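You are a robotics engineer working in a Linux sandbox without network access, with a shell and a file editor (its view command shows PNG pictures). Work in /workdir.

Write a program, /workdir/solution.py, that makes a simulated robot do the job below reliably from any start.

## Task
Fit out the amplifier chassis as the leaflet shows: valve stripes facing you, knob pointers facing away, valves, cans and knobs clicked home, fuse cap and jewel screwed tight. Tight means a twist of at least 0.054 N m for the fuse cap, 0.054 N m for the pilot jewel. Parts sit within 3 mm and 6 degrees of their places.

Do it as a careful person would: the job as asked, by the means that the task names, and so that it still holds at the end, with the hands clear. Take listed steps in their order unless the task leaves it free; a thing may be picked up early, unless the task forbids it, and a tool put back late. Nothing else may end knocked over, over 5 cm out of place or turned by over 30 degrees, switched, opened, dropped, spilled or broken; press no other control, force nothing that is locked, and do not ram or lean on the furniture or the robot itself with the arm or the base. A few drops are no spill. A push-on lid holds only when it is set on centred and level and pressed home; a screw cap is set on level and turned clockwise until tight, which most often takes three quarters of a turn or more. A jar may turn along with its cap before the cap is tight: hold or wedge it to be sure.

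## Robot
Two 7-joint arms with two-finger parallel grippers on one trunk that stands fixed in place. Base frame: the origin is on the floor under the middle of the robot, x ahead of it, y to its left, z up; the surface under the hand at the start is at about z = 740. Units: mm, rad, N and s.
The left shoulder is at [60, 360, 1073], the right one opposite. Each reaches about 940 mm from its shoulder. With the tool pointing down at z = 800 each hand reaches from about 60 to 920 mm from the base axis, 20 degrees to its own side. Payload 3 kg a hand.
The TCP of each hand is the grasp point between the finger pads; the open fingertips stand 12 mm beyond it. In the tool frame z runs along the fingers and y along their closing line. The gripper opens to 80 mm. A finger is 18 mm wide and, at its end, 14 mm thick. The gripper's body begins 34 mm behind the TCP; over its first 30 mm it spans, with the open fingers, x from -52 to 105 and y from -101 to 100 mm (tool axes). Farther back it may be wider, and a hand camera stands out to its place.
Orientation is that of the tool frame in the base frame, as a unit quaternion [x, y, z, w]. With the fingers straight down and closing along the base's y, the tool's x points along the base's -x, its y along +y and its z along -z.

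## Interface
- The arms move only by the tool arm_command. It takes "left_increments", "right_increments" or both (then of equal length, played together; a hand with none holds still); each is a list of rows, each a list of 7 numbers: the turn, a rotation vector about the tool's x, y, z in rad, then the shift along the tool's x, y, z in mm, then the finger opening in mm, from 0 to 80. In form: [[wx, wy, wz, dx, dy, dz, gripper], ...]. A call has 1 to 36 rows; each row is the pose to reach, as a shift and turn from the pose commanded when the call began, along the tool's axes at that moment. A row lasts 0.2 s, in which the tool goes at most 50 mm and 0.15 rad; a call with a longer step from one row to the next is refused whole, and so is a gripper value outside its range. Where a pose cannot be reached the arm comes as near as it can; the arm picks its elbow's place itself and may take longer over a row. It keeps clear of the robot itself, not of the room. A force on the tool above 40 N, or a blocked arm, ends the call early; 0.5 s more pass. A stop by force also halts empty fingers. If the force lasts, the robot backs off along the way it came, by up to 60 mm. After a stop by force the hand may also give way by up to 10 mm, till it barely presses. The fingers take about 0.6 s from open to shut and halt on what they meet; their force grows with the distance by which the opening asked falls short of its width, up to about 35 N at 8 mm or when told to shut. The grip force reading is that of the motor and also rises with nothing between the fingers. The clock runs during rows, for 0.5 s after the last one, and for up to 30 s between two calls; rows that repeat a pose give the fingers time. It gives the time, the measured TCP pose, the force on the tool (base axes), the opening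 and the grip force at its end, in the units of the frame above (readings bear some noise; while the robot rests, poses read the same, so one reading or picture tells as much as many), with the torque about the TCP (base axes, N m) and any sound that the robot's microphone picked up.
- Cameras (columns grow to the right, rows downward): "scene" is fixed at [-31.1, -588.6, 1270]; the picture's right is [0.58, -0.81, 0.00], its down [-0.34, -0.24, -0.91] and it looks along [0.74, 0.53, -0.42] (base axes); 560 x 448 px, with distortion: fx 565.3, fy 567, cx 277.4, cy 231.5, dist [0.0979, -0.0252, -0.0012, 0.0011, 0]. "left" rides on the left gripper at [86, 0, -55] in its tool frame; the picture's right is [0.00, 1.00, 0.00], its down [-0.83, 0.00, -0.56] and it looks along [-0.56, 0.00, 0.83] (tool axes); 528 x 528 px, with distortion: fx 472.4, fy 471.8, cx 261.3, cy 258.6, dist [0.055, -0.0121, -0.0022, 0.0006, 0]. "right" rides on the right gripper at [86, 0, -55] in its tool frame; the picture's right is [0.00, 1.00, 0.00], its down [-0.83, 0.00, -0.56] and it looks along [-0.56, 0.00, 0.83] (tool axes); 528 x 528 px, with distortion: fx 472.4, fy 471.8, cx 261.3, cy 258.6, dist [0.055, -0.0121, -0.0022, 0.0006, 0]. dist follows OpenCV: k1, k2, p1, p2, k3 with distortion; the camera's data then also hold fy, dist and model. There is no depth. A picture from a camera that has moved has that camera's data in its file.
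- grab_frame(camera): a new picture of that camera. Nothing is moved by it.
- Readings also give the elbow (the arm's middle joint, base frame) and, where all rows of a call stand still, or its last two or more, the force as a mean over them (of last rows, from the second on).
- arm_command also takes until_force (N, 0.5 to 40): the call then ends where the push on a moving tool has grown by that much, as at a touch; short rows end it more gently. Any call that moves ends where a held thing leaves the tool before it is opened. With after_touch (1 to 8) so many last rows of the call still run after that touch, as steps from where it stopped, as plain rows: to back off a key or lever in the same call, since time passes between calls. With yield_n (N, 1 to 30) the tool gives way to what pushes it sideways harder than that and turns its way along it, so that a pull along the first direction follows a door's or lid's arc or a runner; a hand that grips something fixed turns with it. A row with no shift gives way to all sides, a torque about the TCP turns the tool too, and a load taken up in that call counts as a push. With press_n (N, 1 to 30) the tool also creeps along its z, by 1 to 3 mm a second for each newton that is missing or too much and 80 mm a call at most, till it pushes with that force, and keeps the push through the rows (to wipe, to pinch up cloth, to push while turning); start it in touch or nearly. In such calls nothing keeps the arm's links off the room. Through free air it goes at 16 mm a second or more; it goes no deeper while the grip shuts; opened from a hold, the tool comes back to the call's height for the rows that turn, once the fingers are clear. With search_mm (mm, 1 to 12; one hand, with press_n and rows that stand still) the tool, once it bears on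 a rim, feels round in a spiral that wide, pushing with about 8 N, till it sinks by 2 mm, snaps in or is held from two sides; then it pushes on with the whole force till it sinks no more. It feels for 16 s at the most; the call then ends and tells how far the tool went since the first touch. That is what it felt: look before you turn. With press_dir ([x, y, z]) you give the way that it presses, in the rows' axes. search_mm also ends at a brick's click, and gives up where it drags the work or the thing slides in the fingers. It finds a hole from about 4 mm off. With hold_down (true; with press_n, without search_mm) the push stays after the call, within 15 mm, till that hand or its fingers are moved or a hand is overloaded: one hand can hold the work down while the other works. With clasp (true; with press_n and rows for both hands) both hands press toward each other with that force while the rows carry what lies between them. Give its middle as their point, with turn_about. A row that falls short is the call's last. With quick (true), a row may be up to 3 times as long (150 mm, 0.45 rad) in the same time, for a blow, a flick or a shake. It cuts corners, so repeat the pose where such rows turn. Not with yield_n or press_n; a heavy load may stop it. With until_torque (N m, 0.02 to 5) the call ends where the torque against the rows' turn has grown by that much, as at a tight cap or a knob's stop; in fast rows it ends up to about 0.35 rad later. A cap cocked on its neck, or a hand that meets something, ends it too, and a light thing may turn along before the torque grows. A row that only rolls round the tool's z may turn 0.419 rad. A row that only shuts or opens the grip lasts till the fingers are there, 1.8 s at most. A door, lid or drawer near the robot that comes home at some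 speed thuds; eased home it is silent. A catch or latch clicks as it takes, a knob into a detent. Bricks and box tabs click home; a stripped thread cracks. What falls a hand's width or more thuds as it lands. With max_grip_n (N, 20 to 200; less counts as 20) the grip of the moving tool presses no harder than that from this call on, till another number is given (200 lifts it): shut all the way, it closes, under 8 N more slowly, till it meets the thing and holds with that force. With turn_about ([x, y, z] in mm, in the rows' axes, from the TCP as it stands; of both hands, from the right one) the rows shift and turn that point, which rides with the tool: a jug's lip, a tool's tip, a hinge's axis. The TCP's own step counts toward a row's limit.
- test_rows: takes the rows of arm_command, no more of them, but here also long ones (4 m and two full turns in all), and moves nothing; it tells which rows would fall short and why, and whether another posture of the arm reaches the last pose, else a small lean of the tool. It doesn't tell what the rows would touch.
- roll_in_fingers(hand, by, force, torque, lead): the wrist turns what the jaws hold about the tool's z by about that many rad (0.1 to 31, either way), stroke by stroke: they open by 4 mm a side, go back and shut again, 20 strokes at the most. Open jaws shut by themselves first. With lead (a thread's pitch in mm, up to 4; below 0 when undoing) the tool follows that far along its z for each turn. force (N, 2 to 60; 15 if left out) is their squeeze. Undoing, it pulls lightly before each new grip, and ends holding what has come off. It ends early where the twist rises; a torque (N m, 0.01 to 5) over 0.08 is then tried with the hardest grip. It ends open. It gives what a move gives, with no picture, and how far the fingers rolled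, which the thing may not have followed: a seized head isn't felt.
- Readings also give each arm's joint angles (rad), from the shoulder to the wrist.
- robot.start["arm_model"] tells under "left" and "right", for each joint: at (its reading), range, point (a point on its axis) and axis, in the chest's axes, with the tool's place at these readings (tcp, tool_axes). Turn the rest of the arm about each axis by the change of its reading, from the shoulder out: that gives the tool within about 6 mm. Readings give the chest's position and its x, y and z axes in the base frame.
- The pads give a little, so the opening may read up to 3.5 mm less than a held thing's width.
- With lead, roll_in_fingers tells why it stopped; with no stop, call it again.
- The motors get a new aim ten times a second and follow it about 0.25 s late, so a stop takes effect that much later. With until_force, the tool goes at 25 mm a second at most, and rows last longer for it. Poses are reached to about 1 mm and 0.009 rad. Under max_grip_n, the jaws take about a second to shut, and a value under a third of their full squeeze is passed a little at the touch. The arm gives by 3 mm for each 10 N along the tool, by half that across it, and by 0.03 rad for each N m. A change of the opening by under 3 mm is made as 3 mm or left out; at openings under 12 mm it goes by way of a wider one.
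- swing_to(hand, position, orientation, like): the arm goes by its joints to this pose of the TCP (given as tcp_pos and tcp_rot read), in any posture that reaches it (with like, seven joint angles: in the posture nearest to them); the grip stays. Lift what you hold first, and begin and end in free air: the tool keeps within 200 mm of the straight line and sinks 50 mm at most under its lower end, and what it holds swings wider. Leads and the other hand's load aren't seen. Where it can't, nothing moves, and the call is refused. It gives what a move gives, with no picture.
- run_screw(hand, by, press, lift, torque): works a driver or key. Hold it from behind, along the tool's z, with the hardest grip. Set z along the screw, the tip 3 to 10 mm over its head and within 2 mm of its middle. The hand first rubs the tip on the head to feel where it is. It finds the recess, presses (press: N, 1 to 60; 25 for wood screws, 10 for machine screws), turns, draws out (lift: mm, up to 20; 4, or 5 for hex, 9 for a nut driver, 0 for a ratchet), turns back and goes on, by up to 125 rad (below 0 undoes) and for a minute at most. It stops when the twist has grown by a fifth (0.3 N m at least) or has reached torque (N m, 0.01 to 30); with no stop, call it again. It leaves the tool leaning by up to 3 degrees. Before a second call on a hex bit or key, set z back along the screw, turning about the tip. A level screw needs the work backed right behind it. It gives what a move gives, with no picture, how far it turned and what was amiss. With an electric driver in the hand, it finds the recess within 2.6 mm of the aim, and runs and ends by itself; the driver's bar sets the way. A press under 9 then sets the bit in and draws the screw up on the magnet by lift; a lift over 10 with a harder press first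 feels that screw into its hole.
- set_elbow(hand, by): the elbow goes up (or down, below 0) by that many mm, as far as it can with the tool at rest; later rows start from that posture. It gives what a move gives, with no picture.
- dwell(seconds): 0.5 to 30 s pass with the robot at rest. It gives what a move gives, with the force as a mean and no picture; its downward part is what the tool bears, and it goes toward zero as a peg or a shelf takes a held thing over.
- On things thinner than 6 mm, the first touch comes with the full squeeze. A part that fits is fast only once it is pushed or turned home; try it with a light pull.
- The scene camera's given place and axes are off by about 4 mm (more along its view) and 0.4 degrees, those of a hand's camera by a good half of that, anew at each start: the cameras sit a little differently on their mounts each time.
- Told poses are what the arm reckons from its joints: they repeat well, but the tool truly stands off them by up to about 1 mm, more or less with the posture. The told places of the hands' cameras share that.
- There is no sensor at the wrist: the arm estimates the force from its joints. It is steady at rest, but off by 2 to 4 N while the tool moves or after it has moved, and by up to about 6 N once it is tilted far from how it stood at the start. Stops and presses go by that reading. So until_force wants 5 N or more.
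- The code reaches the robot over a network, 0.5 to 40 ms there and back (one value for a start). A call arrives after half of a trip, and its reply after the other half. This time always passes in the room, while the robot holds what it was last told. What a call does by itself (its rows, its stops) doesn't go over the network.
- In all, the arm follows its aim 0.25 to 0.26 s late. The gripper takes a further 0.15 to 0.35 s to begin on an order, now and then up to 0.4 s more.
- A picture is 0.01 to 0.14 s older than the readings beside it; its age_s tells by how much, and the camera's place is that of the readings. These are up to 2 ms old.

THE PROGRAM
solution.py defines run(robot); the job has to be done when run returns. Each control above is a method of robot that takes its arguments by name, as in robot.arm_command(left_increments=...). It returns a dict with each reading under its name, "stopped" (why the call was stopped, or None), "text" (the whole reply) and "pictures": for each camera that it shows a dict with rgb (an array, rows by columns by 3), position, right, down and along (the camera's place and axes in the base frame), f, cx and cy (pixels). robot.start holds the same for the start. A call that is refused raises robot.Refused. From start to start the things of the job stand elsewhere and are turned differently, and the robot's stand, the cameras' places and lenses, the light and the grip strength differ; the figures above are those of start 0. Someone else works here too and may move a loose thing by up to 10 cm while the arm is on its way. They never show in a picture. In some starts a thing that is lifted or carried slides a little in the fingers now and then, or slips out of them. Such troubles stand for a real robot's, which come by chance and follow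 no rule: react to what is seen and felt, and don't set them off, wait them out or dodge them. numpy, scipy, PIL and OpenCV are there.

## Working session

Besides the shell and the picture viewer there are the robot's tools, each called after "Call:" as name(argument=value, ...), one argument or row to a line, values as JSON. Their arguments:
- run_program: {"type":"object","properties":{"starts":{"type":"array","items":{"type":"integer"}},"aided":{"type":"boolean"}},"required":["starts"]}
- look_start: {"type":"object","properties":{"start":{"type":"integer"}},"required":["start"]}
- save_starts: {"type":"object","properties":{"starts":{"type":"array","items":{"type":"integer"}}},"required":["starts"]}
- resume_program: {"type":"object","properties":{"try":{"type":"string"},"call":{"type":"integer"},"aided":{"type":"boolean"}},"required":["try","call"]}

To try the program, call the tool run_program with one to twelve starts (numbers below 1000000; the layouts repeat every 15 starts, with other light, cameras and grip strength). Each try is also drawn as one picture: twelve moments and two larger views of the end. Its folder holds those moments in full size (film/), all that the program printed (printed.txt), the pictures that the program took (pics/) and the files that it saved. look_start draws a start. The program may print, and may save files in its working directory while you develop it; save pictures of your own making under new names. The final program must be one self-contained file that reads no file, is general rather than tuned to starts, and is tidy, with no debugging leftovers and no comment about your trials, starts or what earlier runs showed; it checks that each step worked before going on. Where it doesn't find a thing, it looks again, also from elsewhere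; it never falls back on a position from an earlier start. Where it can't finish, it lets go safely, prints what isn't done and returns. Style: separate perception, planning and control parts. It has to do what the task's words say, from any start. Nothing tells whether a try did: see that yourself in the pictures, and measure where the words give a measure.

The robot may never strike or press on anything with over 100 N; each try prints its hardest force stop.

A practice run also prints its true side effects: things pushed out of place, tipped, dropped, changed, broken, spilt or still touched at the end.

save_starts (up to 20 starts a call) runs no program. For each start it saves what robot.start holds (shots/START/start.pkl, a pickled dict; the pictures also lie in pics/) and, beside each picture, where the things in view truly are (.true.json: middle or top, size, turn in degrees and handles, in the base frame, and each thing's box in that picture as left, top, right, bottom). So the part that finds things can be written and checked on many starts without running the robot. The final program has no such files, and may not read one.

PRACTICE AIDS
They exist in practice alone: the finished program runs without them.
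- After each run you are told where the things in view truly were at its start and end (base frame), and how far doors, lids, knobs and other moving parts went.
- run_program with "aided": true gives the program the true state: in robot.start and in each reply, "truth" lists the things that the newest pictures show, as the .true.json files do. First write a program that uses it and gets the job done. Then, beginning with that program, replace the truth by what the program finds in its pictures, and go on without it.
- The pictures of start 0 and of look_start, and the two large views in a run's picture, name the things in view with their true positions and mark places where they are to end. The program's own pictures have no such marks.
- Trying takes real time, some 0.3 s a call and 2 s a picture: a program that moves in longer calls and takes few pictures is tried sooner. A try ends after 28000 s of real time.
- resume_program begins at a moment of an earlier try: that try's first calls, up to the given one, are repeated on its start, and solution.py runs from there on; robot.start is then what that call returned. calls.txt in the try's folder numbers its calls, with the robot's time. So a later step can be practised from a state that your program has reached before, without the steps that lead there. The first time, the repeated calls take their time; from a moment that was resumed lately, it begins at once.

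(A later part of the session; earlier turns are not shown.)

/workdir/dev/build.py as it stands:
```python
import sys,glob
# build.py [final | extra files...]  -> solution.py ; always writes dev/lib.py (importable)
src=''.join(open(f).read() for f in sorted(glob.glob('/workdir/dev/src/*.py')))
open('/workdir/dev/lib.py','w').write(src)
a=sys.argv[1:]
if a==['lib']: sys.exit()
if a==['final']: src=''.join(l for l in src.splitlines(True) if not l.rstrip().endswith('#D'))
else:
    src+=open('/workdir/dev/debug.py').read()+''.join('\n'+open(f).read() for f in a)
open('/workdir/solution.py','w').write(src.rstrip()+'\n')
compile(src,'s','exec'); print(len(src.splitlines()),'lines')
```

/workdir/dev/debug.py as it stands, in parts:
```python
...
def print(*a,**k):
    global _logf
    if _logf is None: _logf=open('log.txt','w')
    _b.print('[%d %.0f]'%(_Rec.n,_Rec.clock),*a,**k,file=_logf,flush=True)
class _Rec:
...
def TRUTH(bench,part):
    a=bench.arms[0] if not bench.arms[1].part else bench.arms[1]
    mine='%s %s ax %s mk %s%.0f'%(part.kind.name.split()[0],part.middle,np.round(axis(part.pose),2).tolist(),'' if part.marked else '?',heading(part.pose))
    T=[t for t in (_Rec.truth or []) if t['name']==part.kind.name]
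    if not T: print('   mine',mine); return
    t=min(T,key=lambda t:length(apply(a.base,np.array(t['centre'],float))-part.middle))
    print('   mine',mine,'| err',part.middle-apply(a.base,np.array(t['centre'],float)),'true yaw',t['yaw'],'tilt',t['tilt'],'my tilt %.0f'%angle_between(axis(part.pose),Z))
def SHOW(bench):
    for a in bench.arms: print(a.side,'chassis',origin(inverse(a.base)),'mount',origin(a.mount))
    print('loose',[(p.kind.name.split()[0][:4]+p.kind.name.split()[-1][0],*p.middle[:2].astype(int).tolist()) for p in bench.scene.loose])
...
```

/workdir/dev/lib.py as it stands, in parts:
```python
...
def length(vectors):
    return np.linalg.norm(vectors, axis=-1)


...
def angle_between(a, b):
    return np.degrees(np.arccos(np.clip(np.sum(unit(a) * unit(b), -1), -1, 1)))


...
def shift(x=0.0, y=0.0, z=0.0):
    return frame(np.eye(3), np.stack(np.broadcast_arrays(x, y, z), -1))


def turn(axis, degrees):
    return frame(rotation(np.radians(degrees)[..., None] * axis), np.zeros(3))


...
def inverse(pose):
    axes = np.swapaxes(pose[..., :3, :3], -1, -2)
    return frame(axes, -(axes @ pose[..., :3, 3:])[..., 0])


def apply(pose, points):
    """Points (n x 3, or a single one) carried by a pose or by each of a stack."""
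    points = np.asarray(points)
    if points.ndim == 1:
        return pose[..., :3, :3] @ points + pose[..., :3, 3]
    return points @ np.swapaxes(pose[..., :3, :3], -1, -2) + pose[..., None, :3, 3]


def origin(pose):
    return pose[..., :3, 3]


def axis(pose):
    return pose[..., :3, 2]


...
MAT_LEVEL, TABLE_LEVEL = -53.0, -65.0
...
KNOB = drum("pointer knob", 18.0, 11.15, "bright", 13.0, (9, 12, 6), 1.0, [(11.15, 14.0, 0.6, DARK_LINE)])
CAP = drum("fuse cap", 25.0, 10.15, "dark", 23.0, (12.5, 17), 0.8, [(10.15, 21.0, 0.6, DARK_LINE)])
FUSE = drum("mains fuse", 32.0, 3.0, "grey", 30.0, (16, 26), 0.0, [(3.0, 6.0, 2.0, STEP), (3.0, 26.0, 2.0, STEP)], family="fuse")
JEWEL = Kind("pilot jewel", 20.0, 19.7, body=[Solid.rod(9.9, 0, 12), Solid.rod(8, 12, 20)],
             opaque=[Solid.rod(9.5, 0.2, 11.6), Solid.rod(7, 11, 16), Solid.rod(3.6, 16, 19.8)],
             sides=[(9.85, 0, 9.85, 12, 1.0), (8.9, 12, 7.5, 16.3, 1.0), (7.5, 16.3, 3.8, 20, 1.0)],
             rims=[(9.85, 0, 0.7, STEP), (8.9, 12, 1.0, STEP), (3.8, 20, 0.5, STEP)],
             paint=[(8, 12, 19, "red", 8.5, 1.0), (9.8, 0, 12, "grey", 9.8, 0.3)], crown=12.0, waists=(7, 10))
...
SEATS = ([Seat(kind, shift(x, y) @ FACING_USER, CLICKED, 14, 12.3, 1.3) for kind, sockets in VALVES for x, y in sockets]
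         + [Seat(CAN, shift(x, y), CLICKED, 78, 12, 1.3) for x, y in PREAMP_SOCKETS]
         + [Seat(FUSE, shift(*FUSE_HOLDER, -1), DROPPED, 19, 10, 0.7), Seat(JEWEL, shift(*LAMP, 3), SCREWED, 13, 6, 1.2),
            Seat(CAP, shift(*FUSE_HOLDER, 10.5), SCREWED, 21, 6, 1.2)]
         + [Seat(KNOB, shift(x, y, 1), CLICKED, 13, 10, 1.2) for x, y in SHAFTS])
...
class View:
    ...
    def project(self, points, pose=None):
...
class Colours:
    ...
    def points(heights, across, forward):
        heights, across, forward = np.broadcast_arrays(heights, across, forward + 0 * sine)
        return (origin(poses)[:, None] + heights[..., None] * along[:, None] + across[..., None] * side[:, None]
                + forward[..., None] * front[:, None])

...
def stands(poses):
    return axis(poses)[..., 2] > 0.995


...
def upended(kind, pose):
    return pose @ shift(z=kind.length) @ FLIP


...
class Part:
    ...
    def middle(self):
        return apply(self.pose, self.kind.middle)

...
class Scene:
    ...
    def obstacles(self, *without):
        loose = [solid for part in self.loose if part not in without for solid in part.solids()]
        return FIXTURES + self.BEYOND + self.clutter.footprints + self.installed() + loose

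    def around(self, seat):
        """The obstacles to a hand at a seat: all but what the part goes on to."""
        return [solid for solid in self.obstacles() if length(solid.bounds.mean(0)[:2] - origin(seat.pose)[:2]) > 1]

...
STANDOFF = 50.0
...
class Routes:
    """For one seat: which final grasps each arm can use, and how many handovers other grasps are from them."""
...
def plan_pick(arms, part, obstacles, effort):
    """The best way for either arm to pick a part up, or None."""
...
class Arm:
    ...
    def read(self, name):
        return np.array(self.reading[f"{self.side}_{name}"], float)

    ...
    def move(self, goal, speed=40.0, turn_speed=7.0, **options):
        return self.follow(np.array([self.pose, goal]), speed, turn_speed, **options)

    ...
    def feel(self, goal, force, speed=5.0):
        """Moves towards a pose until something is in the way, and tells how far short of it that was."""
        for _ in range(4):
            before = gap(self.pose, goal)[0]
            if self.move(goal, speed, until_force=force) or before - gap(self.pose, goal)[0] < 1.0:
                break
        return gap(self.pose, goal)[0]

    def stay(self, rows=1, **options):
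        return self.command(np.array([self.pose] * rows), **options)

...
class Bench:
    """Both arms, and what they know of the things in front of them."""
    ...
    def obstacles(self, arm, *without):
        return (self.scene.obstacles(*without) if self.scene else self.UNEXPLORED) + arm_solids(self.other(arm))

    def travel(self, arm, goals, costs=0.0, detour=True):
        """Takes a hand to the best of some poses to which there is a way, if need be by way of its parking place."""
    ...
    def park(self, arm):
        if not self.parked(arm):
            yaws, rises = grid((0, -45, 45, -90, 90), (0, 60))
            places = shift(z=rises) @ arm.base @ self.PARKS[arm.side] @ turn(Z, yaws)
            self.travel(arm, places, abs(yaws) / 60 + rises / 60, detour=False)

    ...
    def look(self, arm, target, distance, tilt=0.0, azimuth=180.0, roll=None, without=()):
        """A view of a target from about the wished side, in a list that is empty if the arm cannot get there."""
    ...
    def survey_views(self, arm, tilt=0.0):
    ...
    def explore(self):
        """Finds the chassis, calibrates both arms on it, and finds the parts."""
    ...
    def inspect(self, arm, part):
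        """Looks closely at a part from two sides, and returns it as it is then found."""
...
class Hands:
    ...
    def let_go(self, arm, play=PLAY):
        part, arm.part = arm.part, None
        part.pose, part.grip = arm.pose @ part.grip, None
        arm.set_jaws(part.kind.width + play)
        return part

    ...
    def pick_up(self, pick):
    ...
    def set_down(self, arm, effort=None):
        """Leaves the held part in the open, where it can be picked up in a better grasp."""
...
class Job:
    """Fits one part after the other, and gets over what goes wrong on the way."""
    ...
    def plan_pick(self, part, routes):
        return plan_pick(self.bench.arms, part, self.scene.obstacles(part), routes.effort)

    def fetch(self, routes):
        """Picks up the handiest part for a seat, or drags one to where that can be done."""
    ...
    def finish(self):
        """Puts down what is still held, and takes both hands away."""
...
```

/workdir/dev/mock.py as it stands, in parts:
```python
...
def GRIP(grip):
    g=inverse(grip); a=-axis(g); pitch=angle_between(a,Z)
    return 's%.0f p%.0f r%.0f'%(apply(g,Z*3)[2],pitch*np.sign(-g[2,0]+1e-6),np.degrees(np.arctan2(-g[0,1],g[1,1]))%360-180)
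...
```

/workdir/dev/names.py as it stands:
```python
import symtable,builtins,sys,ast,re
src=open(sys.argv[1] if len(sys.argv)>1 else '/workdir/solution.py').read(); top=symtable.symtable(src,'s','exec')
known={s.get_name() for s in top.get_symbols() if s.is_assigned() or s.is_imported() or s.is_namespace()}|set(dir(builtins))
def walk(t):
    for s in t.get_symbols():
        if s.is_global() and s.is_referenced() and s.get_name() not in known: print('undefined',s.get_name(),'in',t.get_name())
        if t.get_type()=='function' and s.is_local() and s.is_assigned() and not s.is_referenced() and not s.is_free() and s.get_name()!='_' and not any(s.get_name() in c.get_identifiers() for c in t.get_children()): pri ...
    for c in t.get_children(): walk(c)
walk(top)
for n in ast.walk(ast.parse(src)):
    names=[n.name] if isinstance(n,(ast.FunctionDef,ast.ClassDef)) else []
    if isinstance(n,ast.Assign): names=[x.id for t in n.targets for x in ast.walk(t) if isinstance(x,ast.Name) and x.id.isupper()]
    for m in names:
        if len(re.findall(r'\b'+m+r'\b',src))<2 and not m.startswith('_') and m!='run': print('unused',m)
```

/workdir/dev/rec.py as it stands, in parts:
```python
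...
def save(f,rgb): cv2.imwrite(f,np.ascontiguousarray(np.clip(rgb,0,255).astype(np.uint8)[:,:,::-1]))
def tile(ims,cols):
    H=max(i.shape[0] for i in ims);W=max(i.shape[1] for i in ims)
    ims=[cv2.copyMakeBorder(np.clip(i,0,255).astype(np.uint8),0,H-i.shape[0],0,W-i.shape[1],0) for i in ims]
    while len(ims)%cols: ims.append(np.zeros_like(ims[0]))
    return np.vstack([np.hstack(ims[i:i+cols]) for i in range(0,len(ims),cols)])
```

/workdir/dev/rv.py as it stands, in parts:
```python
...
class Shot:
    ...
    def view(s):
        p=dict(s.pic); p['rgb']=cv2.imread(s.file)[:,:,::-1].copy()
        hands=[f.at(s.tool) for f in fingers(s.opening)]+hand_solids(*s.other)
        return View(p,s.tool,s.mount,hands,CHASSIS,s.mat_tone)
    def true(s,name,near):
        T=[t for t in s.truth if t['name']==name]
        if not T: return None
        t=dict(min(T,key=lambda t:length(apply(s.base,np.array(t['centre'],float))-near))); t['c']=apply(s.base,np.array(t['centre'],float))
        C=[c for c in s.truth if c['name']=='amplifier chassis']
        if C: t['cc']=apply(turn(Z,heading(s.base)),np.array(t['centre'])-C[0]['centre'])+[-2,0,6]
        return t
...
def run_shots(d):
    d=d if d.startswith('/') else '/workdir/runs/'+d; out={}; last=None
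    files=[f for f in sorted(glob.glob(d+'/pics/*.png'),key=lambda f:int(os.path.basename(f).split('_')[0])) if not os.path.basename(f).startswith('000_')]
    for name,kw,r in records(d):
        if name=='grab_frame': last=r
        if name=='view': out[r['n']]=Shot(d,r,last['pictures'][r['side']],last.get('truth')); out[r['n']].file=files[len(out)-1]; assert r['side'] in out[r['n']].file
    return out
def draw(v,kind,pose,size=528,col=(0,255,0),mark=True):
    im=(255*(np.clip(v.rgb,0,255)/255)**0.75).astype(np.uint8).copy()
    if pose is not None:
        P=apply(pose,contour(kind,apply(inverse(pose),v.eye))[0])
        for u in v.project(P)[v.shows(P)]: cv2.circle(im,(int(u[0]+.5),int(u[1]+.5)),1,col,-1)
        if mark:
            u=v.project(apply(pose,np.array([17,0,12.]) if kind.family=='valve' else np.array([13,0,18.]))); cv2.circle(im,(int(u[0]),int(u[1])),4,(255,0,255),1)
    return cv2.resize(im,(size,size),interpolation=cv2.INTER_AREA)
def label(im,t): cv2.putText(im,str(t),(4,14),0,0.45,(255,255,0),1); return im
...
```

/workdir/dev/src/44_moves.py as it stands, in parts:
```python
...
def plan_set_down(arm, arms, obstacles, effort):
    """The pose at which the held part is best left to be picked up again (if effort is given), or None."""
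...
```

```bash
cd /workdir/dev; cat > exp5.py <<'E'

# ---- data on dropped and upended small parts
def _hold(job,kind,effort=None,choose=None):
    seat=[s for s in SEATS if s.kind is kind][0]; routes=Routes(job.bench.arms,seat,job.scene.around(seat))
    if effort: routes.effort=effort
    hidden=[]
    for _ in range(4):
        try:
            if choose:
                part=choose(); arm=min(job.bench.arms,key=lambda a:length(a.chain.points[0]-part.middle))
                part=job.bench.inspect(arm,part); TRUTH(job.bench,part)
                if getattr(choose,'flip',0) and not stands(part.pose): part.pose=upended(kind,part.pose)
                pick=job.plan_pick(part,routes); print('PICK',pick and GRIP(inverse(pick.grasp)))
                if not pick: return None
                job.hands.pick_up(pick)
            else: job.fetch(routes)
        except Trouble as t: print('trouble',t)
        if job.holder: return job.holder
def _pitch(g): return angle_between(-axis(g),Z)
def _close(bench,p,tag):
    arm=bench.arms[0]; bench.park(bench.arms[1]); print('CLOSE',tag,p)
    for az in (0,90,180): bench.look(arm,p+6*Z,150,35,az+130)
def _run(robot):
    global upright_attitudes
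    bench=Bench(robot); bench.explore(); job=Job(bench); SHOW(bench); rng=np.random.default_rng(int(abs(robot.start['right_tcp_pos'][0])*10)); spots=[]
    real=upright_attitudes
    for kind,upend in ((KNOB,1),(CAP,rng.random()<0.6),(JEWEL,0)):
      try:
        parts=[p for p in job.scene.loose if p.kind is kind]
        if not parts: continue
        part=min(parts,key=lambda p:stands(p.pose)*1000+abs(p.middle[0]))
        if stands(part.pose):
            arm=_hold(job,kind,lambda a,g,p,gr:abs(_pitch(gr)-36)/5,lambda:part)
            if not arm: continue
            upright_attitudes=lambda *a:[]
            part=arm.part
            try: job.hands.set_down(arm,lambda *a:0)
            finally: upright_attitudes=real
        if upend:
            c=lambda:part; c.flip=1
            arm=_hold(job,kind,None,c)
            if not arm: continue
            part=arm.part
            pose=plan_set_down(arm,bench.arms,job.scene.obstacles(),None); goal=pose@inverse(part.grip)
            bench.travel(arm,shift(z=35)@goal); arm.feel(shift(z=-3)@goal,6,3); job.scene.loose.append(job.hands.let_go(arm)); arm.move(arm.pose@shift(z=-STANDOFF),12)
        spots.append((part.middle,kind.name))
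      except Trouble as t: print('trouble',t)
    arm=_hold(job,FUSE)
    if arm:
        p=origin(arm.pose); arm.move(shift(*rng.normal(0,12,2),0)@arm.pose@turn(Y,rng.normal(0,5)),15); job.hands.let_go(arm); arm.stay(5)
        bench.look(arm,p*[1,1,0]+Z*MAT_LEVEL,300,10)
        T=[t for t in _Rec.truth if t['name']=='mains fuse']; print('fuse',T)
        if T: spots.append((apply(arm.base,np.array(T[0]['centre'],float)),'fuse'))
    print('SURVEY'); bench.survey_views(bench.arms[0],0); print('SURVEY'); bench.survey_views(bench.arms[0],15)
    for p,tag in spots: _close(bench,p,tag)
    job.finish()
E
python3 build.py exp5.py; python3 names.py 2>&1 | tail -5
```

```text
2646 lines
unused local free in free_drags
unused local t0 in raise_elbow
unused local distance in inspect
unused local cam in GRIP
unused local hidden in _hold
```

Call:
run_program(
  starts=[0,1,3,5,6,7,8,11,12,13],
  aided=true,
)

```text
start 0: the program ran to its end; ended at 339 s after 173 calls; force stops 1, the hardest at 40 N; side effects: none; picture: runs/015_start0/film.png
truly, at the start (base frame, mm): amplifier chassis middle [648.0, 25.0, 811.0], turned -90.0 degrees; mains fuse middle [681.0, -220.0, 768.0], turned -90.0 degrees; power valve middle [694.0, 439.0, 756.0], turned 82.0 degrees; power valve middle [802.0, 375.0, 768.0], turned 30.0 degrees; power valve middle [499.0, 173.0, 768.0], turned -144.0 degrees; power valve middle [764.0, 280.0, 807.0], turned -96.0 degrees; preamp valve middle [487.0, 116.0, 768.0], turned 78.0 degrees; preamp valve middle [837.0, 275.0, 767.0], turned -66.0 degrees; rectifier valve middle [673.0, 310.0, 769.0], turned -58.0 degrees; screening can middle [786.0, -259.0, 772.0], turned 56.0 degrees; screening can middle [772.0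, -370.0, 769.0], turned -90.0 degrees; pointer knob middle [482.0, -277.0, 761.0], turned 154.0 degrees; pointer knob middle [616.0, -246.0, 761.0], turned 145.0 degrees; pointer knob middle [465.0, -117.0, 751.0], turned 86.0 degrees; pointer knob middle [653.0, -319.0, 761.0], turned 179.0 degrees; fuse cap middle [646.0, -196.0, 764.0], turned 97.0 degrees
truly, at the end (base frame, mm): amplifier chassis middle [648.0, 25.0, 811.0], turned -90.0 degrees; mains fuse middle [658.0, -229.0, 768.0], turned -90.0 degrees; power valve middle [694.0, 439.0, 756.0], turned 82.0 degrees; power valve middle [802.0, 375.0, 768.0], turned 30.0 degrees; power valve middle [499.0, 173.0, 768.0], turned -144.0 degrees; power valve middle [764.0, 280.0, 807.0], turned -96.0 degrees; preamp valve middle [487.0, 116.0, 768.0], turned 78.0 degrees; preamp valve middle [837.0, 275.0, 767.0], turned -66.0 degrees; rectifier valve middle [673.0, 310.0, 769.0], turned -58.0 degrees; screening can middle [786.0, -259.0, 772.0], turned 56.0 degrees; screening can middle [772.0, -370.0, 769.0], turned -90.0 degrees; pointer knob middle [482.0, -277.0, 761.0], turned 154.0 degrees; pointer knob middle [616.0, -246.0, 761.0], turned 145.0 degrees; pointer knob middle [465.0, -117.0, 751.0], turned 86.0 degrees; pointer knob middle [670.0, -294.0, 761.0], turned -180.0 degrees; fuse cap middle [510.0, -195.0, 762.0], turned -120.0 degrees

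start 1: the program ran to its end; ended at 496 s after 259 calls; force stops 0; side effects: none; picture: runs/015_start1/film.png
truly, at the start (base frame, mm): amplifier chassis middle [502.0, -21.0, 811.0], turned -91.0 degrees; mains fuse middle [531.0, -266.0, 768.0], turned -91.0 degrees; power valve middle [359.0, 15.0, 768.0], turned 180.0 degrees; power valve middle [384.0, 181.0, 768.0], turned 3.0 degrees; power valve middle [627.0, 268.0, 768.0], turned 65.0 degrees; power valve middle [622.0, 232.0, 807.0], turned -98.0 degrees; preamp valve middle [731.0, 296.0, 768.0], turned 30.0 degrees; preamp valve middle [550.0, 233.0, 793.0], turned -79.0 degrees; rectifier valve middle [604.0, 377.0, 756.0], turned 88.0 degrees; screening can middle [590.0, -279.0, 772.0], turned -100.0 degrees; screening can middle [337.0, -287.0, 772.0], turned 19.0 degrees; pointer knob middle [574.0, -373.0, 761.0], turned -10.0 degrees; pointer knob middle [355.0, -361.0, 761.0], turned 105.0 degrees; pointer knob middle [332.0, -412.0, 749.0], turned -91.0 degrees; pointer knob middle [701.0, -372.0, 761.0], turned 157.0 degrees; fuse cap middle [473.0, -284.0, 764.0], turned -1.0 degrees
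truly, at the end (base frame, mm): amplifier chassis middle [502.0, -21.0, 811.0], turned -91.0 degrees; mains fuse middle [533.0, -244.0, 755.0], turned -149.0 degrees; power valve middle [359.0, 15.0, 768.0], turned 180.0 degrees; power valve middle [384.0, 181.0, 768.0], turned 3.0 degrees; power valve middle [627.0, 268.0, 768.0], turned 65.0 degrees; power valve middle [622.0, 232.0, 807.0], turned -98.0 degrees; preamp valve middle [731.0, 296.0, 768.0], turned 30.0 degrees; preamp valve middle [550.0, 233.0, 793.0], turned -79.0 degrees; rectifier valve middle [604.0, 377.0, 756.0], turned 88.0 degrees; screening can middle [590.0, -279.0, 772.0], turned -100.0 degrees; screening can middle [337.0, -287.0, 772.0], turned 19.0 degrees; pointer knob middle [574.0, -373.0, 761.0], turned -10.0 degrees; pointer knob middle [419.0, -319.0, 761.0], turned 89.0 degrees; pointer knob middle [332.0, -412.0, 749.0], turned -91.0 degrees; pointer knob middle [701.0, -372.0, 761.0], turned 157.0 degrees; fuse cap middle [503.0, -337.0, 762.0], turned -120.0 degrees

start 3: the program ran to its end; ended at 332 s after 169 calls; force stops 0; side effects: none; picture: runs/015_start3/film.png
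truly, at the start (base frame, mm): amplifier chassis middle [548.0, 125.0, 811.0], turned -90.0 degrees; mains fuse middle [581.0, -120.0, 768.0], turned -90.0 degrees; power valve middle [552.0, 474.0, 768.0], turned -175.0 degrees; power valve middle [405.0, 305.0, 768.0], turned 28.0 degrees; power valve middle [677.0, 453.0, 768.0], turned 41.0 degrees; power valve middle [664.0, 380.0, 807.0], turned -96.0 degrees; preamp valve middle [435.0, 491.0, 768.0], turned -55.0 degrees; preamp valve middle [750.0, 403.0, 767.0], turned -96.0 degrees; rectifier valve middle [650.0, 524.0, 756.0], turned 89.0 degrees; screening can middle [754.0, -143.0, 772.0], turned 109.0 degrees; screening can middle [382.0, -133.0, 772.0], turned 5.0 degrees; pointer knob middle [665.0, -241.0, 761.0], turned -15.0 degrees; pointer knob middle [422.0, -240.0, 761.0], turned -31.0 degrees; pointer knob middle [359.0, 96.0, 751.0], turned 78.0 degrees; pointer knob middle [519.0, -161.0, 761.0], turned 147.0 degrees; fuse cap middle [559.0, -238.0, 764.0], turned -156.0 degrees
truly, at the end (base frame, mm): amplifier chassis middle [548.0, 125.0, 811.0], turned -90.0 degrees; mains fuse middle [581.0, -120.0, 768.0], turned -90.0 degrees; power valve middle [552.0, 474.0, 768.0], turned -175.0 degrees; power valve middle [405.0, 305.0, 768.0], turned 28.0 degrees; power valve middle [677.0, 453.0, 768.0], turned 41.0 degrees; power valve middle [664.0, 380.0, 807.0], turned -96.0 degrees; preamp valve middle [435.0, 491.0, 768.0], turned -55.0 degrees; preamp valve middle [750.0, 403.0, 767.0], turned -96.0 degrees; rectifier valve middle [650.0, 524.0, 756.0], turned 89.0 degrees; screening can middle [754.0, -143.0, 772.0], turned 109.0 degrees; screening can middle [382.0, -133.0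, 772.0], turned 5.0 degrees; pointer knob middle [665.0, -241.0, 761.0], turned -15.0 degrees; pointer knob middle [422.0, -240.0, 761.0], turned -31.0 degrees; pointer knob middle [359.0, 96.0, 751.0], turned 78.0 degrees; pointer knob middle [490.0, -194.0, 761.0], turned 147.0 degrees; fuse cap middle [392.0, -478.0, 752.0], turned -85.0 degrees

start 5: the program ran to its end; ended at 366 s after 194 calls; force stops 1, the hardest at 44 N; side effects: none; picture: runs/015_start5/film.png
truly, at the start (base frame, mm): amplifier chassis middle [548.0, 125.0, 811.0], turned -90.0 degrees; mains fuse middle [581.0, -120.0, 768.0], turned -90.0 degrees; power valve middle [402.0, 450.0, 768.0], turned -36.0 degrees; power valve middle [625.0, 489.0, 768.0], turned 179.0 degrees; power valve middle [536.0, 568.0, 756.0], turned -10.0 degrees; power valve middle [744.0, 406.0, 768.0], turned 64.0 degrees; preamp valve middle [471.0, 501.0, 767.0], turned -177.0 degrees; preamp valve middle [592.0, 380.0, 793.0], turned -78.0 degrees; rectifier valve middle [401.0, 336.0, 768.0], turned 123.0 degrees; screening can middle [751.0, -150.0, 772.0], turned 136.0 degrees; screening can middle [410.0, -52.0, 772.0], turned -132.0 degrees; pointer knob middle [410.0, -270.0, 749.0], turned -126.0 degrees; pointer knob middle [510.0, -159.0, 761.0], turned -107.0 degrees; pointer knob middle [726.0, -228.0, 761.0], turned 4.0 degrees; pointer knob middle [362.0, -193.0, 749.0], turned -107.0 degrees; fuse cap middle [521.0, -237.0, 764.0], turned 66.0 degrees
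truly, at the end (base frame, mm): amplifier chassis middle [548.0, 125.0, 811.0], turned -90.0 degrees; mains fuse middle [598.0, -116.0, 768.0], turned -90.0 degrees; power valve middle [402.0, 450.0, 768.0], turned -36.0 degrees; power valve middle [625.0, 489.0, 768.0], turned 179.0 degrees; power valve middle [536.0, 568.0, 756.0], turned -10.0 degrees; power valve middle [744.0, 406.0, 768.0], turned 64.0 degrees; preamp valve middle [471.0, 501.0, 767.0], turned -177.0 degrees; preamp valve middle [592.0, 380.0, 793.0], turned -78.0 degrees; rectifier valve middle [401.0, 336.0, 768.0], turned 123.0 degrees; screening can middle [751.0, -150.0, 772.0], turned 136.0 degrees; screening can middle [410.0, -52.0, 772.0], turned -132.0 degrees; pointer knob middle [410.0, -270.0, 749.0], turned -126.0 degrees; pointer knob middle [451.0, -175.0, 761.0], turned -91.0 degrees; pointer knob middle [726.0, -228.0, 761.0], turned 4.0 degrees; pointer knob middle [362.0, -193.0, 749.0], turned -107.0 degrees; fuse cap middle [613.0, -218.0, 762.0], turned 62.0 degrees

start 6: the program ran to its end; ended at 335 s after 168 calls; force stops 0; side effects: none; picture: runs/015_start6/film.png
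truly, at the start (base frame, mm): amplifier chassis middle [548.0, 25.0, 811.0], turned -90.0 degrees; mains fuse middle [581.0, -220.0, 768.0], turned -90.0 degrees; power valve middle [396.0, 194.0, 768.0], turned -1.0 degrees; power valve middle [559.0, 454.0, 756.0], turned -85.0 degrees; power valve middle [664.0, 280.0, 807.0], turned -96.0 degrees; preamp valve middle [369.0, 49.0, 764.0], turned 136.0 degrees; preamp valve middle [717.0, 274.0, 768.0], turned -154.0 degrees; rectifier valve middle [652.0, 398.0, 768.0], turned 172.0 degrees; screening can middle [697.0, -219.0, 772.0], turned -3.0 degrees; screening can middle [492.0, -384.0, 765.0], turned -63.0 degrees; pointer knob middle [430.0, -272.0, 761.0], turned -92.0 degrees; pointer knob middle [418.0, -324.0, 761.0], turned 98.0 degrees; pointer knob middle [591.0, -313.0, 761.0], turned 122.0 degrees; pointer knob middle [365.0, -2.0, 754.0], turned 162.0 degrees; fuse cap middle [393.0, -150.0, 764.0], turned -156.0 degrees; pilot jewel middle [640.0, -395.0, 750.0], turned -78.0 degrees
truly, at the end (base frame, mm): amplifier chassis middle [548.0, 25.0, 811.0], turned -90.0 degrees; mains fuse middle [562.0, -201.0, 755.0], turned -135.0 degrees; power valve middle [396.0, 194.0, 768.0], turned -1.0 degrees; power valve middle [559.0, 454.0, 756.0], turned -85.0 degrees; power valve middle [664.0, 280.0, 807.0], turned -96.0 degrees; preamp valve middle [369.0, 49.0, 764.0], turned 136.0 degrees; preamp valve middle [717.0, 274.0, 768.0], turned -154.0 degrees; rectifier valve middle [652.0, 398.0, 768.0], turned 172.0 degrees; screening can middle [697.0, -219.0, 772.0], turned -3.0 degrees; screening can middle [492.0, -384.0, 765.0], turned -63.0 degrees; pointer knob middle [430.0,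 -272.0, 761.0], turned -92.0 degrees; pointer knob middle [418.0, -324.0, 761.0], turned 98.0 degrees; pointer knob middle [610.0, -295.0, 761.0], turned 120.0 degrees; pointer knob middle [365.0, -2.0, 754.0], turned 162.0 degrees; fuse cap middle [771.0, 343.0, 762.0], turned 119.0 degrees; pilot jewel middle [640.0, -395.0, 750.0], turned -78.0 degrees

start 7: the program ran to its end; ended at 339 s after 177 calls; force stops 0; side effects: none; picture: runs/015_start7/film.png
truly, at the start (base frame, mm): amplifier chassis middle [598.0, 75.0, 811.0], turned -90.0 degrees; mains fuse middle [631.0, -170.0, 768.0], turned -90.0 degrees; power valve middle [464.0, 117.0, 768.0], turned -33.0 degrees; power valve middle [449.0, 260.0, 768.0], turned -57.0 degrees; power valve middle [707.0, 401.0, 768.0], turned 137.0 degrees; power valve middle [751.0, 329.0, 768.0], turned 153.0 degrees; preamp valve middle [599.0, 521.0, 756.0], turned -114.0 degrees; preamp valve middle [677.0, 300.0, 768.0], turned 73.0 degrees; rectifier valve middle [532.0, 350.0, 768.0], turned 173.0 degrees; screening can middle [794.0, -201.0, 772.0], turned 35.0 degrees; screening can middle [555.0, -183.0, 772.0], turned -39.0 degrees; pointer knob middle [620.0, -257.0, 761.0], turned -88.0 degrees; pointer knob middle [733.0, -318.0, 754.0], turned -133.0 degrees; pointer knob middle [451.0, -155.0, 761.0], turned 23.0 degrees; pointer knob middle [675.0, -225.0, 761.0], turned -65.0 degrees; fuse cap middle [548.0, -288.0, 764.0], turned 11.0 degrees
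truly, at the end (base frame, mm): amplifier chassis middle [598.0, 75.0, 811.0], turned -90.0 degrees; mains fuse middle [611.0, -188.0, 755.0], turned -45.0 degrees; power valve middle [464.0, 117.0, 768.0], turned -33.0 degrees; power valve middle [449.0, 260.0, 768.0], turned -57.0 degrees; power valve middle [707.0, 401.0, 768.0], turned 137.0 degrees; power valve middle [751.0, 329.0, 768.0], turned 153.0 degrees; preamp valve middle [599.0, 521.0, 756.0], turned -114.0 degrees; preamp valve middle [677.0, 300.0, 768.0], turned 73.0 degrees; rectifier valve middle [532.0, 350.0, 768.0], turned 173.0 degrees; screening can middle [794.0, -201.0, 772.0], turned 35.0 degrees; screening can middle [555.0, -183.0, 772.0], turned -21.0 degrees; pointer knob middle [620.0, -257.0, 761.0], turned -88.0 degrees; pointer knob middle [733.0, -318.0, 754.0], turned -133.0 degrees; pointer knob middle [451.0, -155.0, 761.0], turned 23.0 degrees; pointer knob middle [700.0, -245.0, 761.0], turned -60.0 degrees; fuse cap middle [461.0, -85.0, 762.0], turned -90.0 degrees

start 8: the program ran to its end; ended at 327 s after 163 calls; force stops 0; side effects: none; picture: runs/015_start8/film.png
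truly, at the start (base frame, mm): amplifier chassis middle [648.0, 75.0, 811.0], turned -90.0 degrees; mains fuse middle [681.0, -170.0, 768.0], turned -90.0 degrees; power valve middle [587.0, 444.0, 768.0], turned -6.0 degrees; power valve middle [493.0, 291.0, 768.0], turned 83.0 degrees; power valve middle [660.0, 418.0, 768.0], turned -14.0 degrees; power valve middle [755.0, 363.0, 768.0], turned -86.0 degrees; preamp valve middle [541.0, 494.0, 756.0], turned 61.0 degrees; preamp valve middle [692.0, 330.0, 793.0], turned -78.0 degrees; rectifier valve middle [497.0, 143.0, 768.0], turned -92.0 degrees; screening can middle [823.0, -196.0, 772.0], turned -156.0 degrees; screening can middle [650.0, -312.0, 772.0], turned 138.0 degrees; pointer knob middle [467.0, -163.0, 751.0], turned -91.0 degrees; pointer knob middle [512.0, -286.0, 761.0], turned -40.0 degrees; pointer knob middle [618.0, -232.0, 761.0], turned -122.0 degrees; pointer knob middle [706.0, -325.0, 751.0], turned -97.0 degrees; fuse cap middle [551.0, -183.0, 764.0], turned -134.0 degrees
truly, at the end (base frame, mm): amplifier chassis middle [648.0, 75.0, 811.0], turned -90.0 degrees; mains fuse middle [695.0, -177.0, 768.0], turned -90.0 degrees; power valve middle [587.0, 444.0, 768.0], turned -6.0 degrees; power valve middle [493.0, 291.0, 768.0], turned 83.0 degrees; power valve middle [660.0, 418.0, 768.0], turned -14.0 degrees; power valve middle [755.0, 363.0, 768.0], turned -86.0 degrees; preamp valve middle [541.0, 494.0, 756.0], turned 61.0 degrees; preamp valve middle [692.0, 330.0, 793.0], turned -78.0 degrees; rectifier valve middle [497.0, 143.0, 768.0], turned -92.0 degrees; screening can middle [823.0, -196.0, 772.0], turned -156.0 degrees; screening can middle [650.0,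 -312.0, 772.0], turned 138.0 degrees; pointer knob middle [467.0, -163.0, 751.0], turned -91.0 degrees; pointer knob middle [512.0, -286.0, 761.0], turned -40.0 degrees; pointer knob middle [618.0, -232.0, 761.0], turned -122.0 degrees; pointer knob middle [706.0, -325.0, 751.0], turned -97.0 degrees; fuse cap middle [507.0, 356.0, 762.0], turned 59.0 degrees

start 11: the program ran to its end; ended at 408 s after 207 calls; force stops 0; side effects: none; picture: runs/015_start11/film.png
truly, at the start (base frame, mm): amplifier chassis middle [648.0, 75.0, 811.0], turned -90.0 degrees; mains fuse middle [681.0, -170.0, 768.0], turned -90.0 degrees; power valve middle [479.0, 78.0, 768.0], turned 117.0 degrees; power valve middle [493.0, 384.0, 768.0], turned -172.0 degrees; power valve middle [731.0, 477.0, 756.0], turned 81.0 degrees; power valve middle [795.0, 360.0, 768.0], turned -177.0 degrees; preamp valve middle [509.0, 148.0, 768.0], turned 114.0 degrees; preamp valve middle [696.0, 364.0, 768.0], turned -114.0 degrees; rectifier valve middle [520.0, 243.0, 768.0], turned -7.0 degrees; screening can middle [758.0, -164.0, 772.0], turned -160.0 degrees; screening can middle [582.0, -303.0, 772.0], turned -141.0 degrees; pointer knob middle [799.0, -320.0, 751.0], turned 4.0 degrees; pointer knob middle [483.0, 13.0, 761.0], turned 99.0 degrees; pointer knob middle [501.0, -144.0, 761.0], turned 76.0 degrees; pointer knob middle [457.0, -279.0, 751.0], turned -10.0 degrees; fuse cap middle [806.0, -232.0, 764.0], turned -58.0 degrees
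truly, at the end (base frame, mm): amplifier chassis middle [648.0, 75.0, 811.0], turned -90.0 degrees; mains fuse middle [658.0, -170.0, 768.0], turned -90.0 degrees; power valve middle [479.0, 78.0, 768.0], turned 117.0 degrees; preamp valve middle [509.0, 148.0, 768.0], turned 114.0 degrees; rectifier valve middle [520.0, 243.0, 768.0], turned -7.0 degrees; screening can middle [758.0, -164.0, 772.0], turned -160.0 degrees; screening can middle [582.0, -303.0, 772.0], turned -141.0 degrees; pointer knob middle [799.0, -320.0, 751.0], turned 4.0 degrees; pointer knob middle [483.0, 13.0, 761.0], turned 99.0 degrees; pointer knob middle [529.0, -185.0, 761.0], turned 90.0 degrees; pointer knob middle [457.0, -279.0, 751.0], turned -10.0 degrees; fuse cap middle [830.0, -225.0, 762.0], turned 150.0 degrees; pilot jewel middle [858.0, -274.0, 762.0], turned -6.0 degrees

start 12: the program ran to its end; ended at 389 s after 194 calls; force stops 0; side effects: none; picture: runs/015_start12/film.png
truly, at the start (base frame, mm): amplifier chassis middle [698.0, -25.0, 811.0], turned -90.0 degrees; mains fuse middle [731.0, -270.0, 768.0], turned -90.0 degrees; power valve middle [806.0, 342.0, 768.0], turned -65.0 degrees; power valve middle [873.0, 302.0, 768.0], turned 51.0 degrees; power valve middle [764.0, 276.0, 768.0], turned -69.0 degrees; power valve middle [814.0, 230.0, 807.0], turned -96.0 degrees; preamp valve middle [672.0, 270.0, 768.0], turned 87.0 degrees; preamp valve middle [742.0, 230.0, 793.0], turned -78.0 degrees; rectifier valve middle [529.0, 79.0, 767.0], turned 114.0 degrees; screening can middle [788.0, -296.0, 772.0], turned 133.0 degrees; screening can middle [885.0, -426.0, 768.0], turned -90.0 degrees; pointer knob middle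 [501.0, -257.0, 751.0], turned -92.0 degrees; pointer knob middle [547.0, -123.0, 761.0], turned -159.0 degrees; pointer knob middle [534.0, -344.0, 761.0], turned -118.0 degrees; pointer knob middle [570.0, -385.0, 761.0], turned 7.0 degrees; pilot jewel middle [643.0, -369.0, 762.0], turned -89.0 degrees
truly, at the end (base frame, mm): amplifier chassis middle [698.0, -25.0, 811.0], turned -90.0 degrees; mains fuse middle [728.0, -255.0, 768.0], turned -90.0 degrees; power valve middle [806.0, 342.0, 768.0], turned -65.0 degrees; power valve middle [873.0, 302.0, 768.0], turned 51.0 degrees; power valve middle [764.0, 276.0, 768.0], turned -69.0 degrees; power valve middle [814.0, 230.0, 807.0], turned -96.0 degrees; preamp valve middle [672.0, 270.0, 768.0], turned 87.0 degrees; preamp valve middle [742.0, 230.0, 793.0], turned -78.0 degrees; rectifier valve middle [529.0, 79.0, 767.0], turned 114.0 degrees; screening can middle [788.0, -296.0, 772.0], turned 133.0 degrees; screening can middle [885.0, -426.0, 768.0], turned -90.0 degrees; pointer knob middle [501.0, -257.0, 751.0], turned -92.0 degrees; pointer knob middle [547.0, -123.0, 761.0], turned -159.0 degrees; pointer knob middle [534.0, -344.0, 761.0], turned -118.0 degrees; pointer knob middle [582.0, -284.0, 761.0], turned 60.0 degrees; fuse cap middle [698.0, -323.0, 762.0], turned -120.0 degrees

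start 13: the program ran to its end; ended at 353 s after 171 calls; force stops 0; side effects: none; picture: runs/015_start13/film.png
truly, at the start (base frame, mm): amplifier chassis middle [498.0, -25.0, 811.0], turned -90.0 degrees; mains fuse middle [531.0, -270.0, 768.0], turned -90.0 degrees; power valve middle [624.0, 375.0, 756.0], turned 97.0 degrees; power valve middle [616.0, 329.0, 768.0], turned -69.0 degrees; power valve middle [317.0, 384.0, 756.0], turned 147.0 degrees; power valve middle [677.0, 258.0, 768.0], turned 27.0 degrees; preamp valve middle [550.0, 363.0, 765.0], turned 112.0 degrees; preamp valve middle [590.0, 251.0, 768.0], turned -39.0 degrees; rectifier valve middle [344.0, 126.0, 768.0], turned -121.0 degrees; screening can middle [583.0, -300.0, 772.0], turned 52.0 degrees; screening can middle [652.0, -399.0, 772.0], turned -115.0 degrees; pointer knob middle [423.0, -420.0, 751.0], turned 7.0 degrees; pointer knob middle [364.0, -91.0, 761.0], turned 21.0 degrees; pointer knob middle [365.0, -9.0, 761.0], turned -90.0 degrees; pointer knob middle [418.0, -321.0, 761.0], turned -64.0 degrees; fuse cap middle [578.0, -373.0, 764.0], turned -13.0 degrees
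truly, at the end (base frame, mm): amplifier chassis middle [498.0, -25.0, 811.0], turned -90.0 degrees; mains fuse middle [540.0, -277.0, 764.0], turned -151.0 degrees; power valve middle [624.0, 375.0, 756.0], turned 97.0 degrees; power valve middle [616.0, 329.0, 768.0], turned -69.0 degrees; power valve middle [317.0, 384.0, 756.0], turned 147.0 degrees; power valve middle [677.0, 258.0, 768.0], turned 27.0 degrees; preamp valve middle [550.0, 363.0, 765.0], turned 112.0 degrees; preamp valve middle [590.0, 251.0, 768.0], turned -39.0 degrees; rectifier valve middle [344.0, 126.0, 768.0], turned -121.0 degrees; screening can middle [583.0, -300.0, 772.0], turned 26.0 degrees; screening can middle [652.0, -399.0, 772.0], turned -115.0 degrees; pointer knob middle [721.0, -326.0, 761.0], turned -56.0 degrees; pointer knob middle [364.0, -91.0, 761.0], turned 21.0 degrees; pointer knob middle [365.0, -9.0, 761.0], turned -90.0 degrees; pointer knob middle [418.0, -321.0, 761.0], turned -64.0 degrees; fuse cap middle [388.0, -315.0, 762.0], turned -180.0 degrees
```

```bash
cd /workdir/dev; for s in 0 1 5 7 13; do echo "== $s"; grep -v "elbow\|   mine\|chassis\|loose" ../runs/015_start$s/log.txt | cut -c1-170 | head -40; done
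```

```text
== 0
[53 113] PICK s13 p0 r15
[56 122] track agree 0.41 colour 0.42 moved [-0.4 -0.   0.2]
[58 125] descent short 1.0
[59 126] take right pointer knob opening 22.0
[61 128] grip right 1 agree 0.57 moved [ 0.  -0.  -0.2] 0.0 deg s13 p0 r15
[71 150] PICK s28 p-36 r120
[76 164] track agree 0.73 colour 0.68 moved [-0.   0.2  0. ]
[79 167] descent short 0.7
[80 168] take right fuse cap opening 19.8
[82 170] grip right 1 agree 0.54 moved [ 0.3 -0.1 -0.1] 0.5 deg s28 p-35 r120
[84 177] grip right 1 agree 0.56 moved [-0.5  0.   0.4] 0.2 deg s29 p-36 r120
[85 178]    >> arm_command ['stopped in row 1 (right hand): the force on the tool passed its limit at 40 N (the readings are from after the stop); the commanded pose is n
[92 192] PICK s22 p0 r-30
[95 198] track agree 0.63 colour 0.31 moved [-0.1 -0.2  0. ]
[99 203] descent short 0.8
[100 204] take right pilot jewel opening 0.0
[102 207] trouble the jaws did not shut on the pilot jewel
[106 218] trouble the pilot jewel has been moved
[110 233] trouble the pilot jewel has been moved
[116 249] trouble the pilot jewel has been moved
[121 264] PICK ('right', 's30 p0 r120', np.float64(20.0), 'cost 1.6 effort 0.0')
[124 272] track agree 0.33 colour 0.34 moved [ 0.3 -0.3  0.2]
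[128 277] descent short 1.0
[129 278] take right mains fuse opening 5.3
[131 280] grip right 1 agree 0.48 moved [0.2 0.1 0.6] 0.7 deg s30 p0 r120
[136 285] fuse [{'name': 'mains fuse', 'centre': [658.0, -229.0, 768.0], 'size': [6.0, 6.0, 32.0], 'yaw': -90.0, 'tilt': 0, 'foot_top_z': [752.0, 784.0]}]
[136 285] SURVEY
[144 293] SURVEY
[152 301] CLOSE pointer knob [  20.5 -319.4  -44. ]
[158 309] CLOSE fuse cap [-140.7 -219.9  -19.3]
[165 320] CLOSE fuse [   8.2 -253.9  -37.1]
[173 339] real 631 cpu 67 peak MB 330
== 1
[57 116] PICK s13 p0 r-150
[64 136] track agree 0.36 colour 0.38 moved [ 3.1 -1.8 -0.5]
[68 141] descent short 0.5
[69 142] take left pointer knob opening 22.2
[71 144] grip left 1 agree 0.51 moved [ 0.1 -0.  -0.3] 0.8 deg s13 p-1 r-150
[82 170] PICK s23 p36 r-120
[85 182] track agree 0.37 colour 0.21 moved [-0.1  0.3  1.1]
[89 187] descent short 0.5
[90 188] take right fuse cap opening 20.1
[92 190] grip right 1 agree 0.53 moved [-1.2 -0.1  0.1] 2.8 deg s22 p33 r-120
[94 196] grip right 1 agree 0.57 moved [ 0.  -0.   0.3] 0.1 deg s22 p33 r-120
[105 214] PICK s12 p-90 r-60
[108 224] track agree 0.41 colour 0.40 moved [-1.   0.9 -1. ]
[110 227] descent short 0.4
[111 228] take right fuse cap opening 19.8
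[113 230] grip right 1 agree 0.51 moved [ 0.4  0.  -0. ] 2.2 deg s12 p-88 r-61
[122 245] PICK s14 p-36 r60
[125 254] track agree 0.62 colour 0.48 moved [ 0.   3.1 -0.1]
[129 258] descent short 0.6
[130 260] take right pilot jewel opening 18.6
[132 262] grip right 1 agree 0.56 moved [-0.4 -0.1 -0.5] 4.3 deg s13 p-40 r60
[135 271] grip right 1 agree 0.51 moved [-1.2  0.1 -0.1] 8.5 deg s14 p-49 r60
[203 407] PICK ('right', 's30 p0 r-120', np.float64(20.0), 'cost 1.6 effort 0.0')
[206 419] track agree 0.33 colour 0.39 moved [0.8 1.6 1.2]
[210 423] descent short 0.9
[211 424] take right mains fuse opening 5.4
[213 427] grip right 1 agree 0.46 moved [-0.3 -0.1  0.6] 1.2 deg s31 p-1 r-120
[218 432] fuse [{'name': 'mains fuse', 'centre': [533.0, -244.0, 755.0], 'size': [6.0, 6.0, 32.0], 'yaw': -149.0, 'tilt': 90, 'foot_top_z': [751.0, 759.0]}]
[218 432] SURVEY
[226 440] SURVEY
[234 450] CLOSE pointer knob [ -79.6 -300.   -44.6]
[240 460] CLOSE fuse cap [   0.5 -319.6  -43.5]
[246 470] CLOSE pilot jewel [ 219.9 -280.2  -39.9]
[252 482] CLOSE fuse [  30.6 -221.9  -50.2]
[259 496] real 916 cpu 110 peak MB 350
== 5
[54 115] PICK s13 p0 r-45
[57 125] track agree 0.43 colour 0.42 moved [0.6 0.1 0. ]
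[61 130] descent short 1.1
[62 131] take right pointer knob opening 21.6
[64 132] grip right 1 agree 0.58 moved [ 0.1 -0.  -0. ] 0.1 deg s13 p-0 r-45
[73 154] PICK s23 p-36 r-60
[76 163] track agree 0.74 colour 0.74 moved [ 0.5 -0.5 -0.2]
[80 167] descent short 0.6
[81 168] take right fuse cap opening 19.9
[83 170] grip right 1 agree 0.61 moved [ 0.3 -0.1 -0.7] 0.6 deg s22 p-36 r-60
[85 176] grip right 1 agree 0.53 moved [-1.   0.   0.4] 2.8 deg s23 p-33 r-60
[87 178]    >> arm_command ['stopped in row 1 (right hand): the force on the tool passed its limit at 44 N (the readings are from after the stop); the commanded pose is n
[94 191] PICK s17 p-36 r90
[97 197] track agree 0.76 colour 0.55 moved [-0.   0.1 -0. ]
[101 201] descent short 1.1
[102 202] take right pilot jewel opening 19.3
[104 204] grip right 1 agree 0.63 moved [-0.5 -0.  -0.5] 4.9 deg s17 p-41 r90
[106 213] grip right 1 agree 0.59 moved [-0.2  0.1 -0.3] 3.3 deg s17 p-44 r90
[135 272] PICK ('right', 's30 p0 r-120', np.float64(20.0), 'cost 1.6 effort 0.0')
[141 290] track agree 0.26 colour 0.31 moved [ 1.6 -0.7  0. ]
[145 295] descent short 0.2
[146 296] take right mains fuse opening 5.3
[148 298] grip right 1 agree 0.50 moved [0.9 0.3 0.2] 2.0 deg s30 p-2 r-120
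[153 304] fuse [{'name': 'mains fuse', 'centre': [598.0, -116.0, 768.0], 'size': [6.0, 6.0, 32.0], 'yaw': -90.0, 'tilt': 0, 'foot_top_z': [752.0, 784.0]}]
[153 304] SURVEY
[161 312] SURVEY
[169 319] CLOSE pointer knob [ -99.5 -299.8  -44.6]
[175 330] CLOSE fuse cap [  62.  -338.7  -16.6]
[181 342] CLOSE pilot jewel [  39.9 -318.5  -29.1]
[187 353] CLOSE fuse [  47.4 -242.1  -37.5]
[194 366] real 686 cpu 79 peak MB 341
== 7
[54 114] PICK s13 p0 r-60
[57 122] track agree 0.37 colour 0.27 moved [-0.1  0.3  0.3]
[61 126] descent short 0.6
[62 127] take right pointer knob opening 22.0
[64 129] grip right 1 agree 0.54 moved [ 0.   0.2 -0.2] 0.1 deg s12 p-0 r-60
[73 150] PICK s23 p-36 r-60
[76 159] track agree 0.67 colour 0.73 moved [-0.4  0.4 -0.2]
[78 162] descent short 0.2
[79 163] take right fuse cap opening 19.6
[81 165] grip right 1 agree 0.50 moved [-0.4  0.3  0.1] 2.6 deg s23 p-33 r-60
[84 175] grip right 1 agree 0.52 moved [ 0.  -0.2 -0.2] 0.9 deg s23 p-34 r-60
[96 202] PICK s17 p-36 r-90
[99 210] track agree 0.76 colour 0.29 moved [-0.6  0.6 -0.3]
[103 214] descent short 0.4
[104 215] take right pilot jewel opening 19.0
[106 218] grip right 1 agree 0.57 moved [-0.6  0.  -0.6] 6.0 deg s17 p-42 r-90
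[108 224] grip right 1 agree 0.60 moved [-1.4  0.1 -0.1] 5.6 deg s18 p-48 r-90
[119 240] PICK ('right', 's30 p0 r-120', np.float64(20.0), 'cost 1.8 effort 0.0')
[122 252] track agree 0.32 colour 0.35 moved [-1.5  0.7 -0.2]
[124 255] descent short 0.5
[125 256] take right mains fuse opening 5.4
[127 258] grip right 1 agree 0.49 moved [ 0.2  0.  -0.1] 1.8 deg s30 p-2 r-120
[132 264] fuse [{'name': 'mains fuse', 'centre': [611.0, -188.0, 755.0], 'size': [6.0, 6.0, 32.0], 'yaw': -45.0, 'tilt': 90, 'foot_top_z': [751.0, 760.0]}]
[132 264] SURVEY
[140 272] SURVEY
[148 282] CLOSE pointer knob [  99.7 -320.2  -44.1]
[155 295] CLOSE fuse cap [-139.9 -160.2  -39.5]
[162 308] CLOSE pilot jewel [-119.9 -320.3  -40. ]
[169 320] CLOSE fuse [  10.7 -263.2  -50.7]
[177 339] real 634 cpu 61 peak MB 331
== 13
[53 112] PICK s9 p52 r56
[56 123] track agree 0.52 colour 0.68 moved [-0.5 -0.1  0.2]
[60 128] descent short 0.5
[61 129] take right pointer knob opening 21.8
[63 131] grip right 1 agree 0.43 moved [ 0.4 -0.  -0.2] 1.4 deg s9 p51 r56
[72 153] PICK s23 p-36 r30
[76 168] track agree 0.67 colour 0.73 moved [0.  0.2 0. ]
[78 171] descent short 0.4
[79 172] take right fuse cap opening 19.5
[81 174] grip right 1 agree 0.54 moved [ 0.4 -0.   0. ] 0.6 deg s23 p-35 r30
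[81 174] detour right
[82 180] trouble the right arm has no way to go
[86 190] PICK s17 p-36 r0
[87 197]    >> arm_command ['heard: thud', 'stopped in row 20 (right hand): the held thing left the tool; the commanded pose is now the measured one']
[88 198] trouble the fuse cap left the right hand
[95 211] trouble the pilot jewel has been moved
[99 223] trouble the pilot jewel has been moved
[103 234] trouble the pilot jewel has been moved
[127 284] PICK ('right', 's30 p0 r120', np.float64(20.0), 'cost 1.7 effort 0.0')
[130 293] track agree 0.39 colour 0.02 moved [ 1.3 -2.2  1.8]
[134 298] descent short 1.5
[135 299] take right mains fuse opening 5.2
[137 301] grip right 1 agree 0.48 moved [-0.1 -0.3 -1.9] 3.8 deg s28 p4 r120
[142 307] fuse [{'name': 'mains fuse', 'centre': [540.0, -277.0, 764.0], 'size': [6.0, 6.0, 32.0], 'yaw': -151.0, 'tilt': 128, 'foot_top_z': [752.0, 776.0]}]
[142 307] SURVEY
[150 316] SURVEY
[158 325] CLOSE pointer knob [ 220.2 -297.4  -39.3]
[164 338] CLOSE fuse [  38.7 -251.6  -40. ]
[171 353] real 668 cpu 78 peak MB 349
```

```bash
cd /workdir/dev; rm -f ../tmp/m.png; OMP_NUM_THREADS=1 python3 - <<'E'
from rv import *
ims=[]
for st in (0,1,5,6,7,8,11,12,13):
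    d=f'015_start{st}'; S=run_shots(d); L=open(f'/workdir/runs/{d}/log.txt').read().split('\n')
    n0=[int(l.split()[0][1:]) for l in L if 'CLOSE fuse [' in l][0]; ns=[n for n in S if n>n0][:2]
    sv=[int(l.split()[0][1:]) for l in L if 'SURVEY' in l][0]; n1=[n for n in S if n>sv][2]
    for n in [n1]+ns[:1]:
        s=S[n]; v=s.view(); t=s.true('mains fuse',np.zeros(3)); im=draw(v,None,None)
        if t: 
            u=v.project(t['c']).astype(int); h=66 if n==n1 else 132; im=cv2.copyMakeBorder(im,h,h,h,h,0); im=im[u[1]:u[1]+2*h,u[0]:u[0]+2*h]
        ims.append(label(cv2.resize(im,(264,264),interpolation=cv2.INTER_CUBIC),f'{st} {n} t{t and t["tilt"]}'))
save('/workdir/tmp/m.png',tile(ims,6))
E
```

```text
(no output)
```

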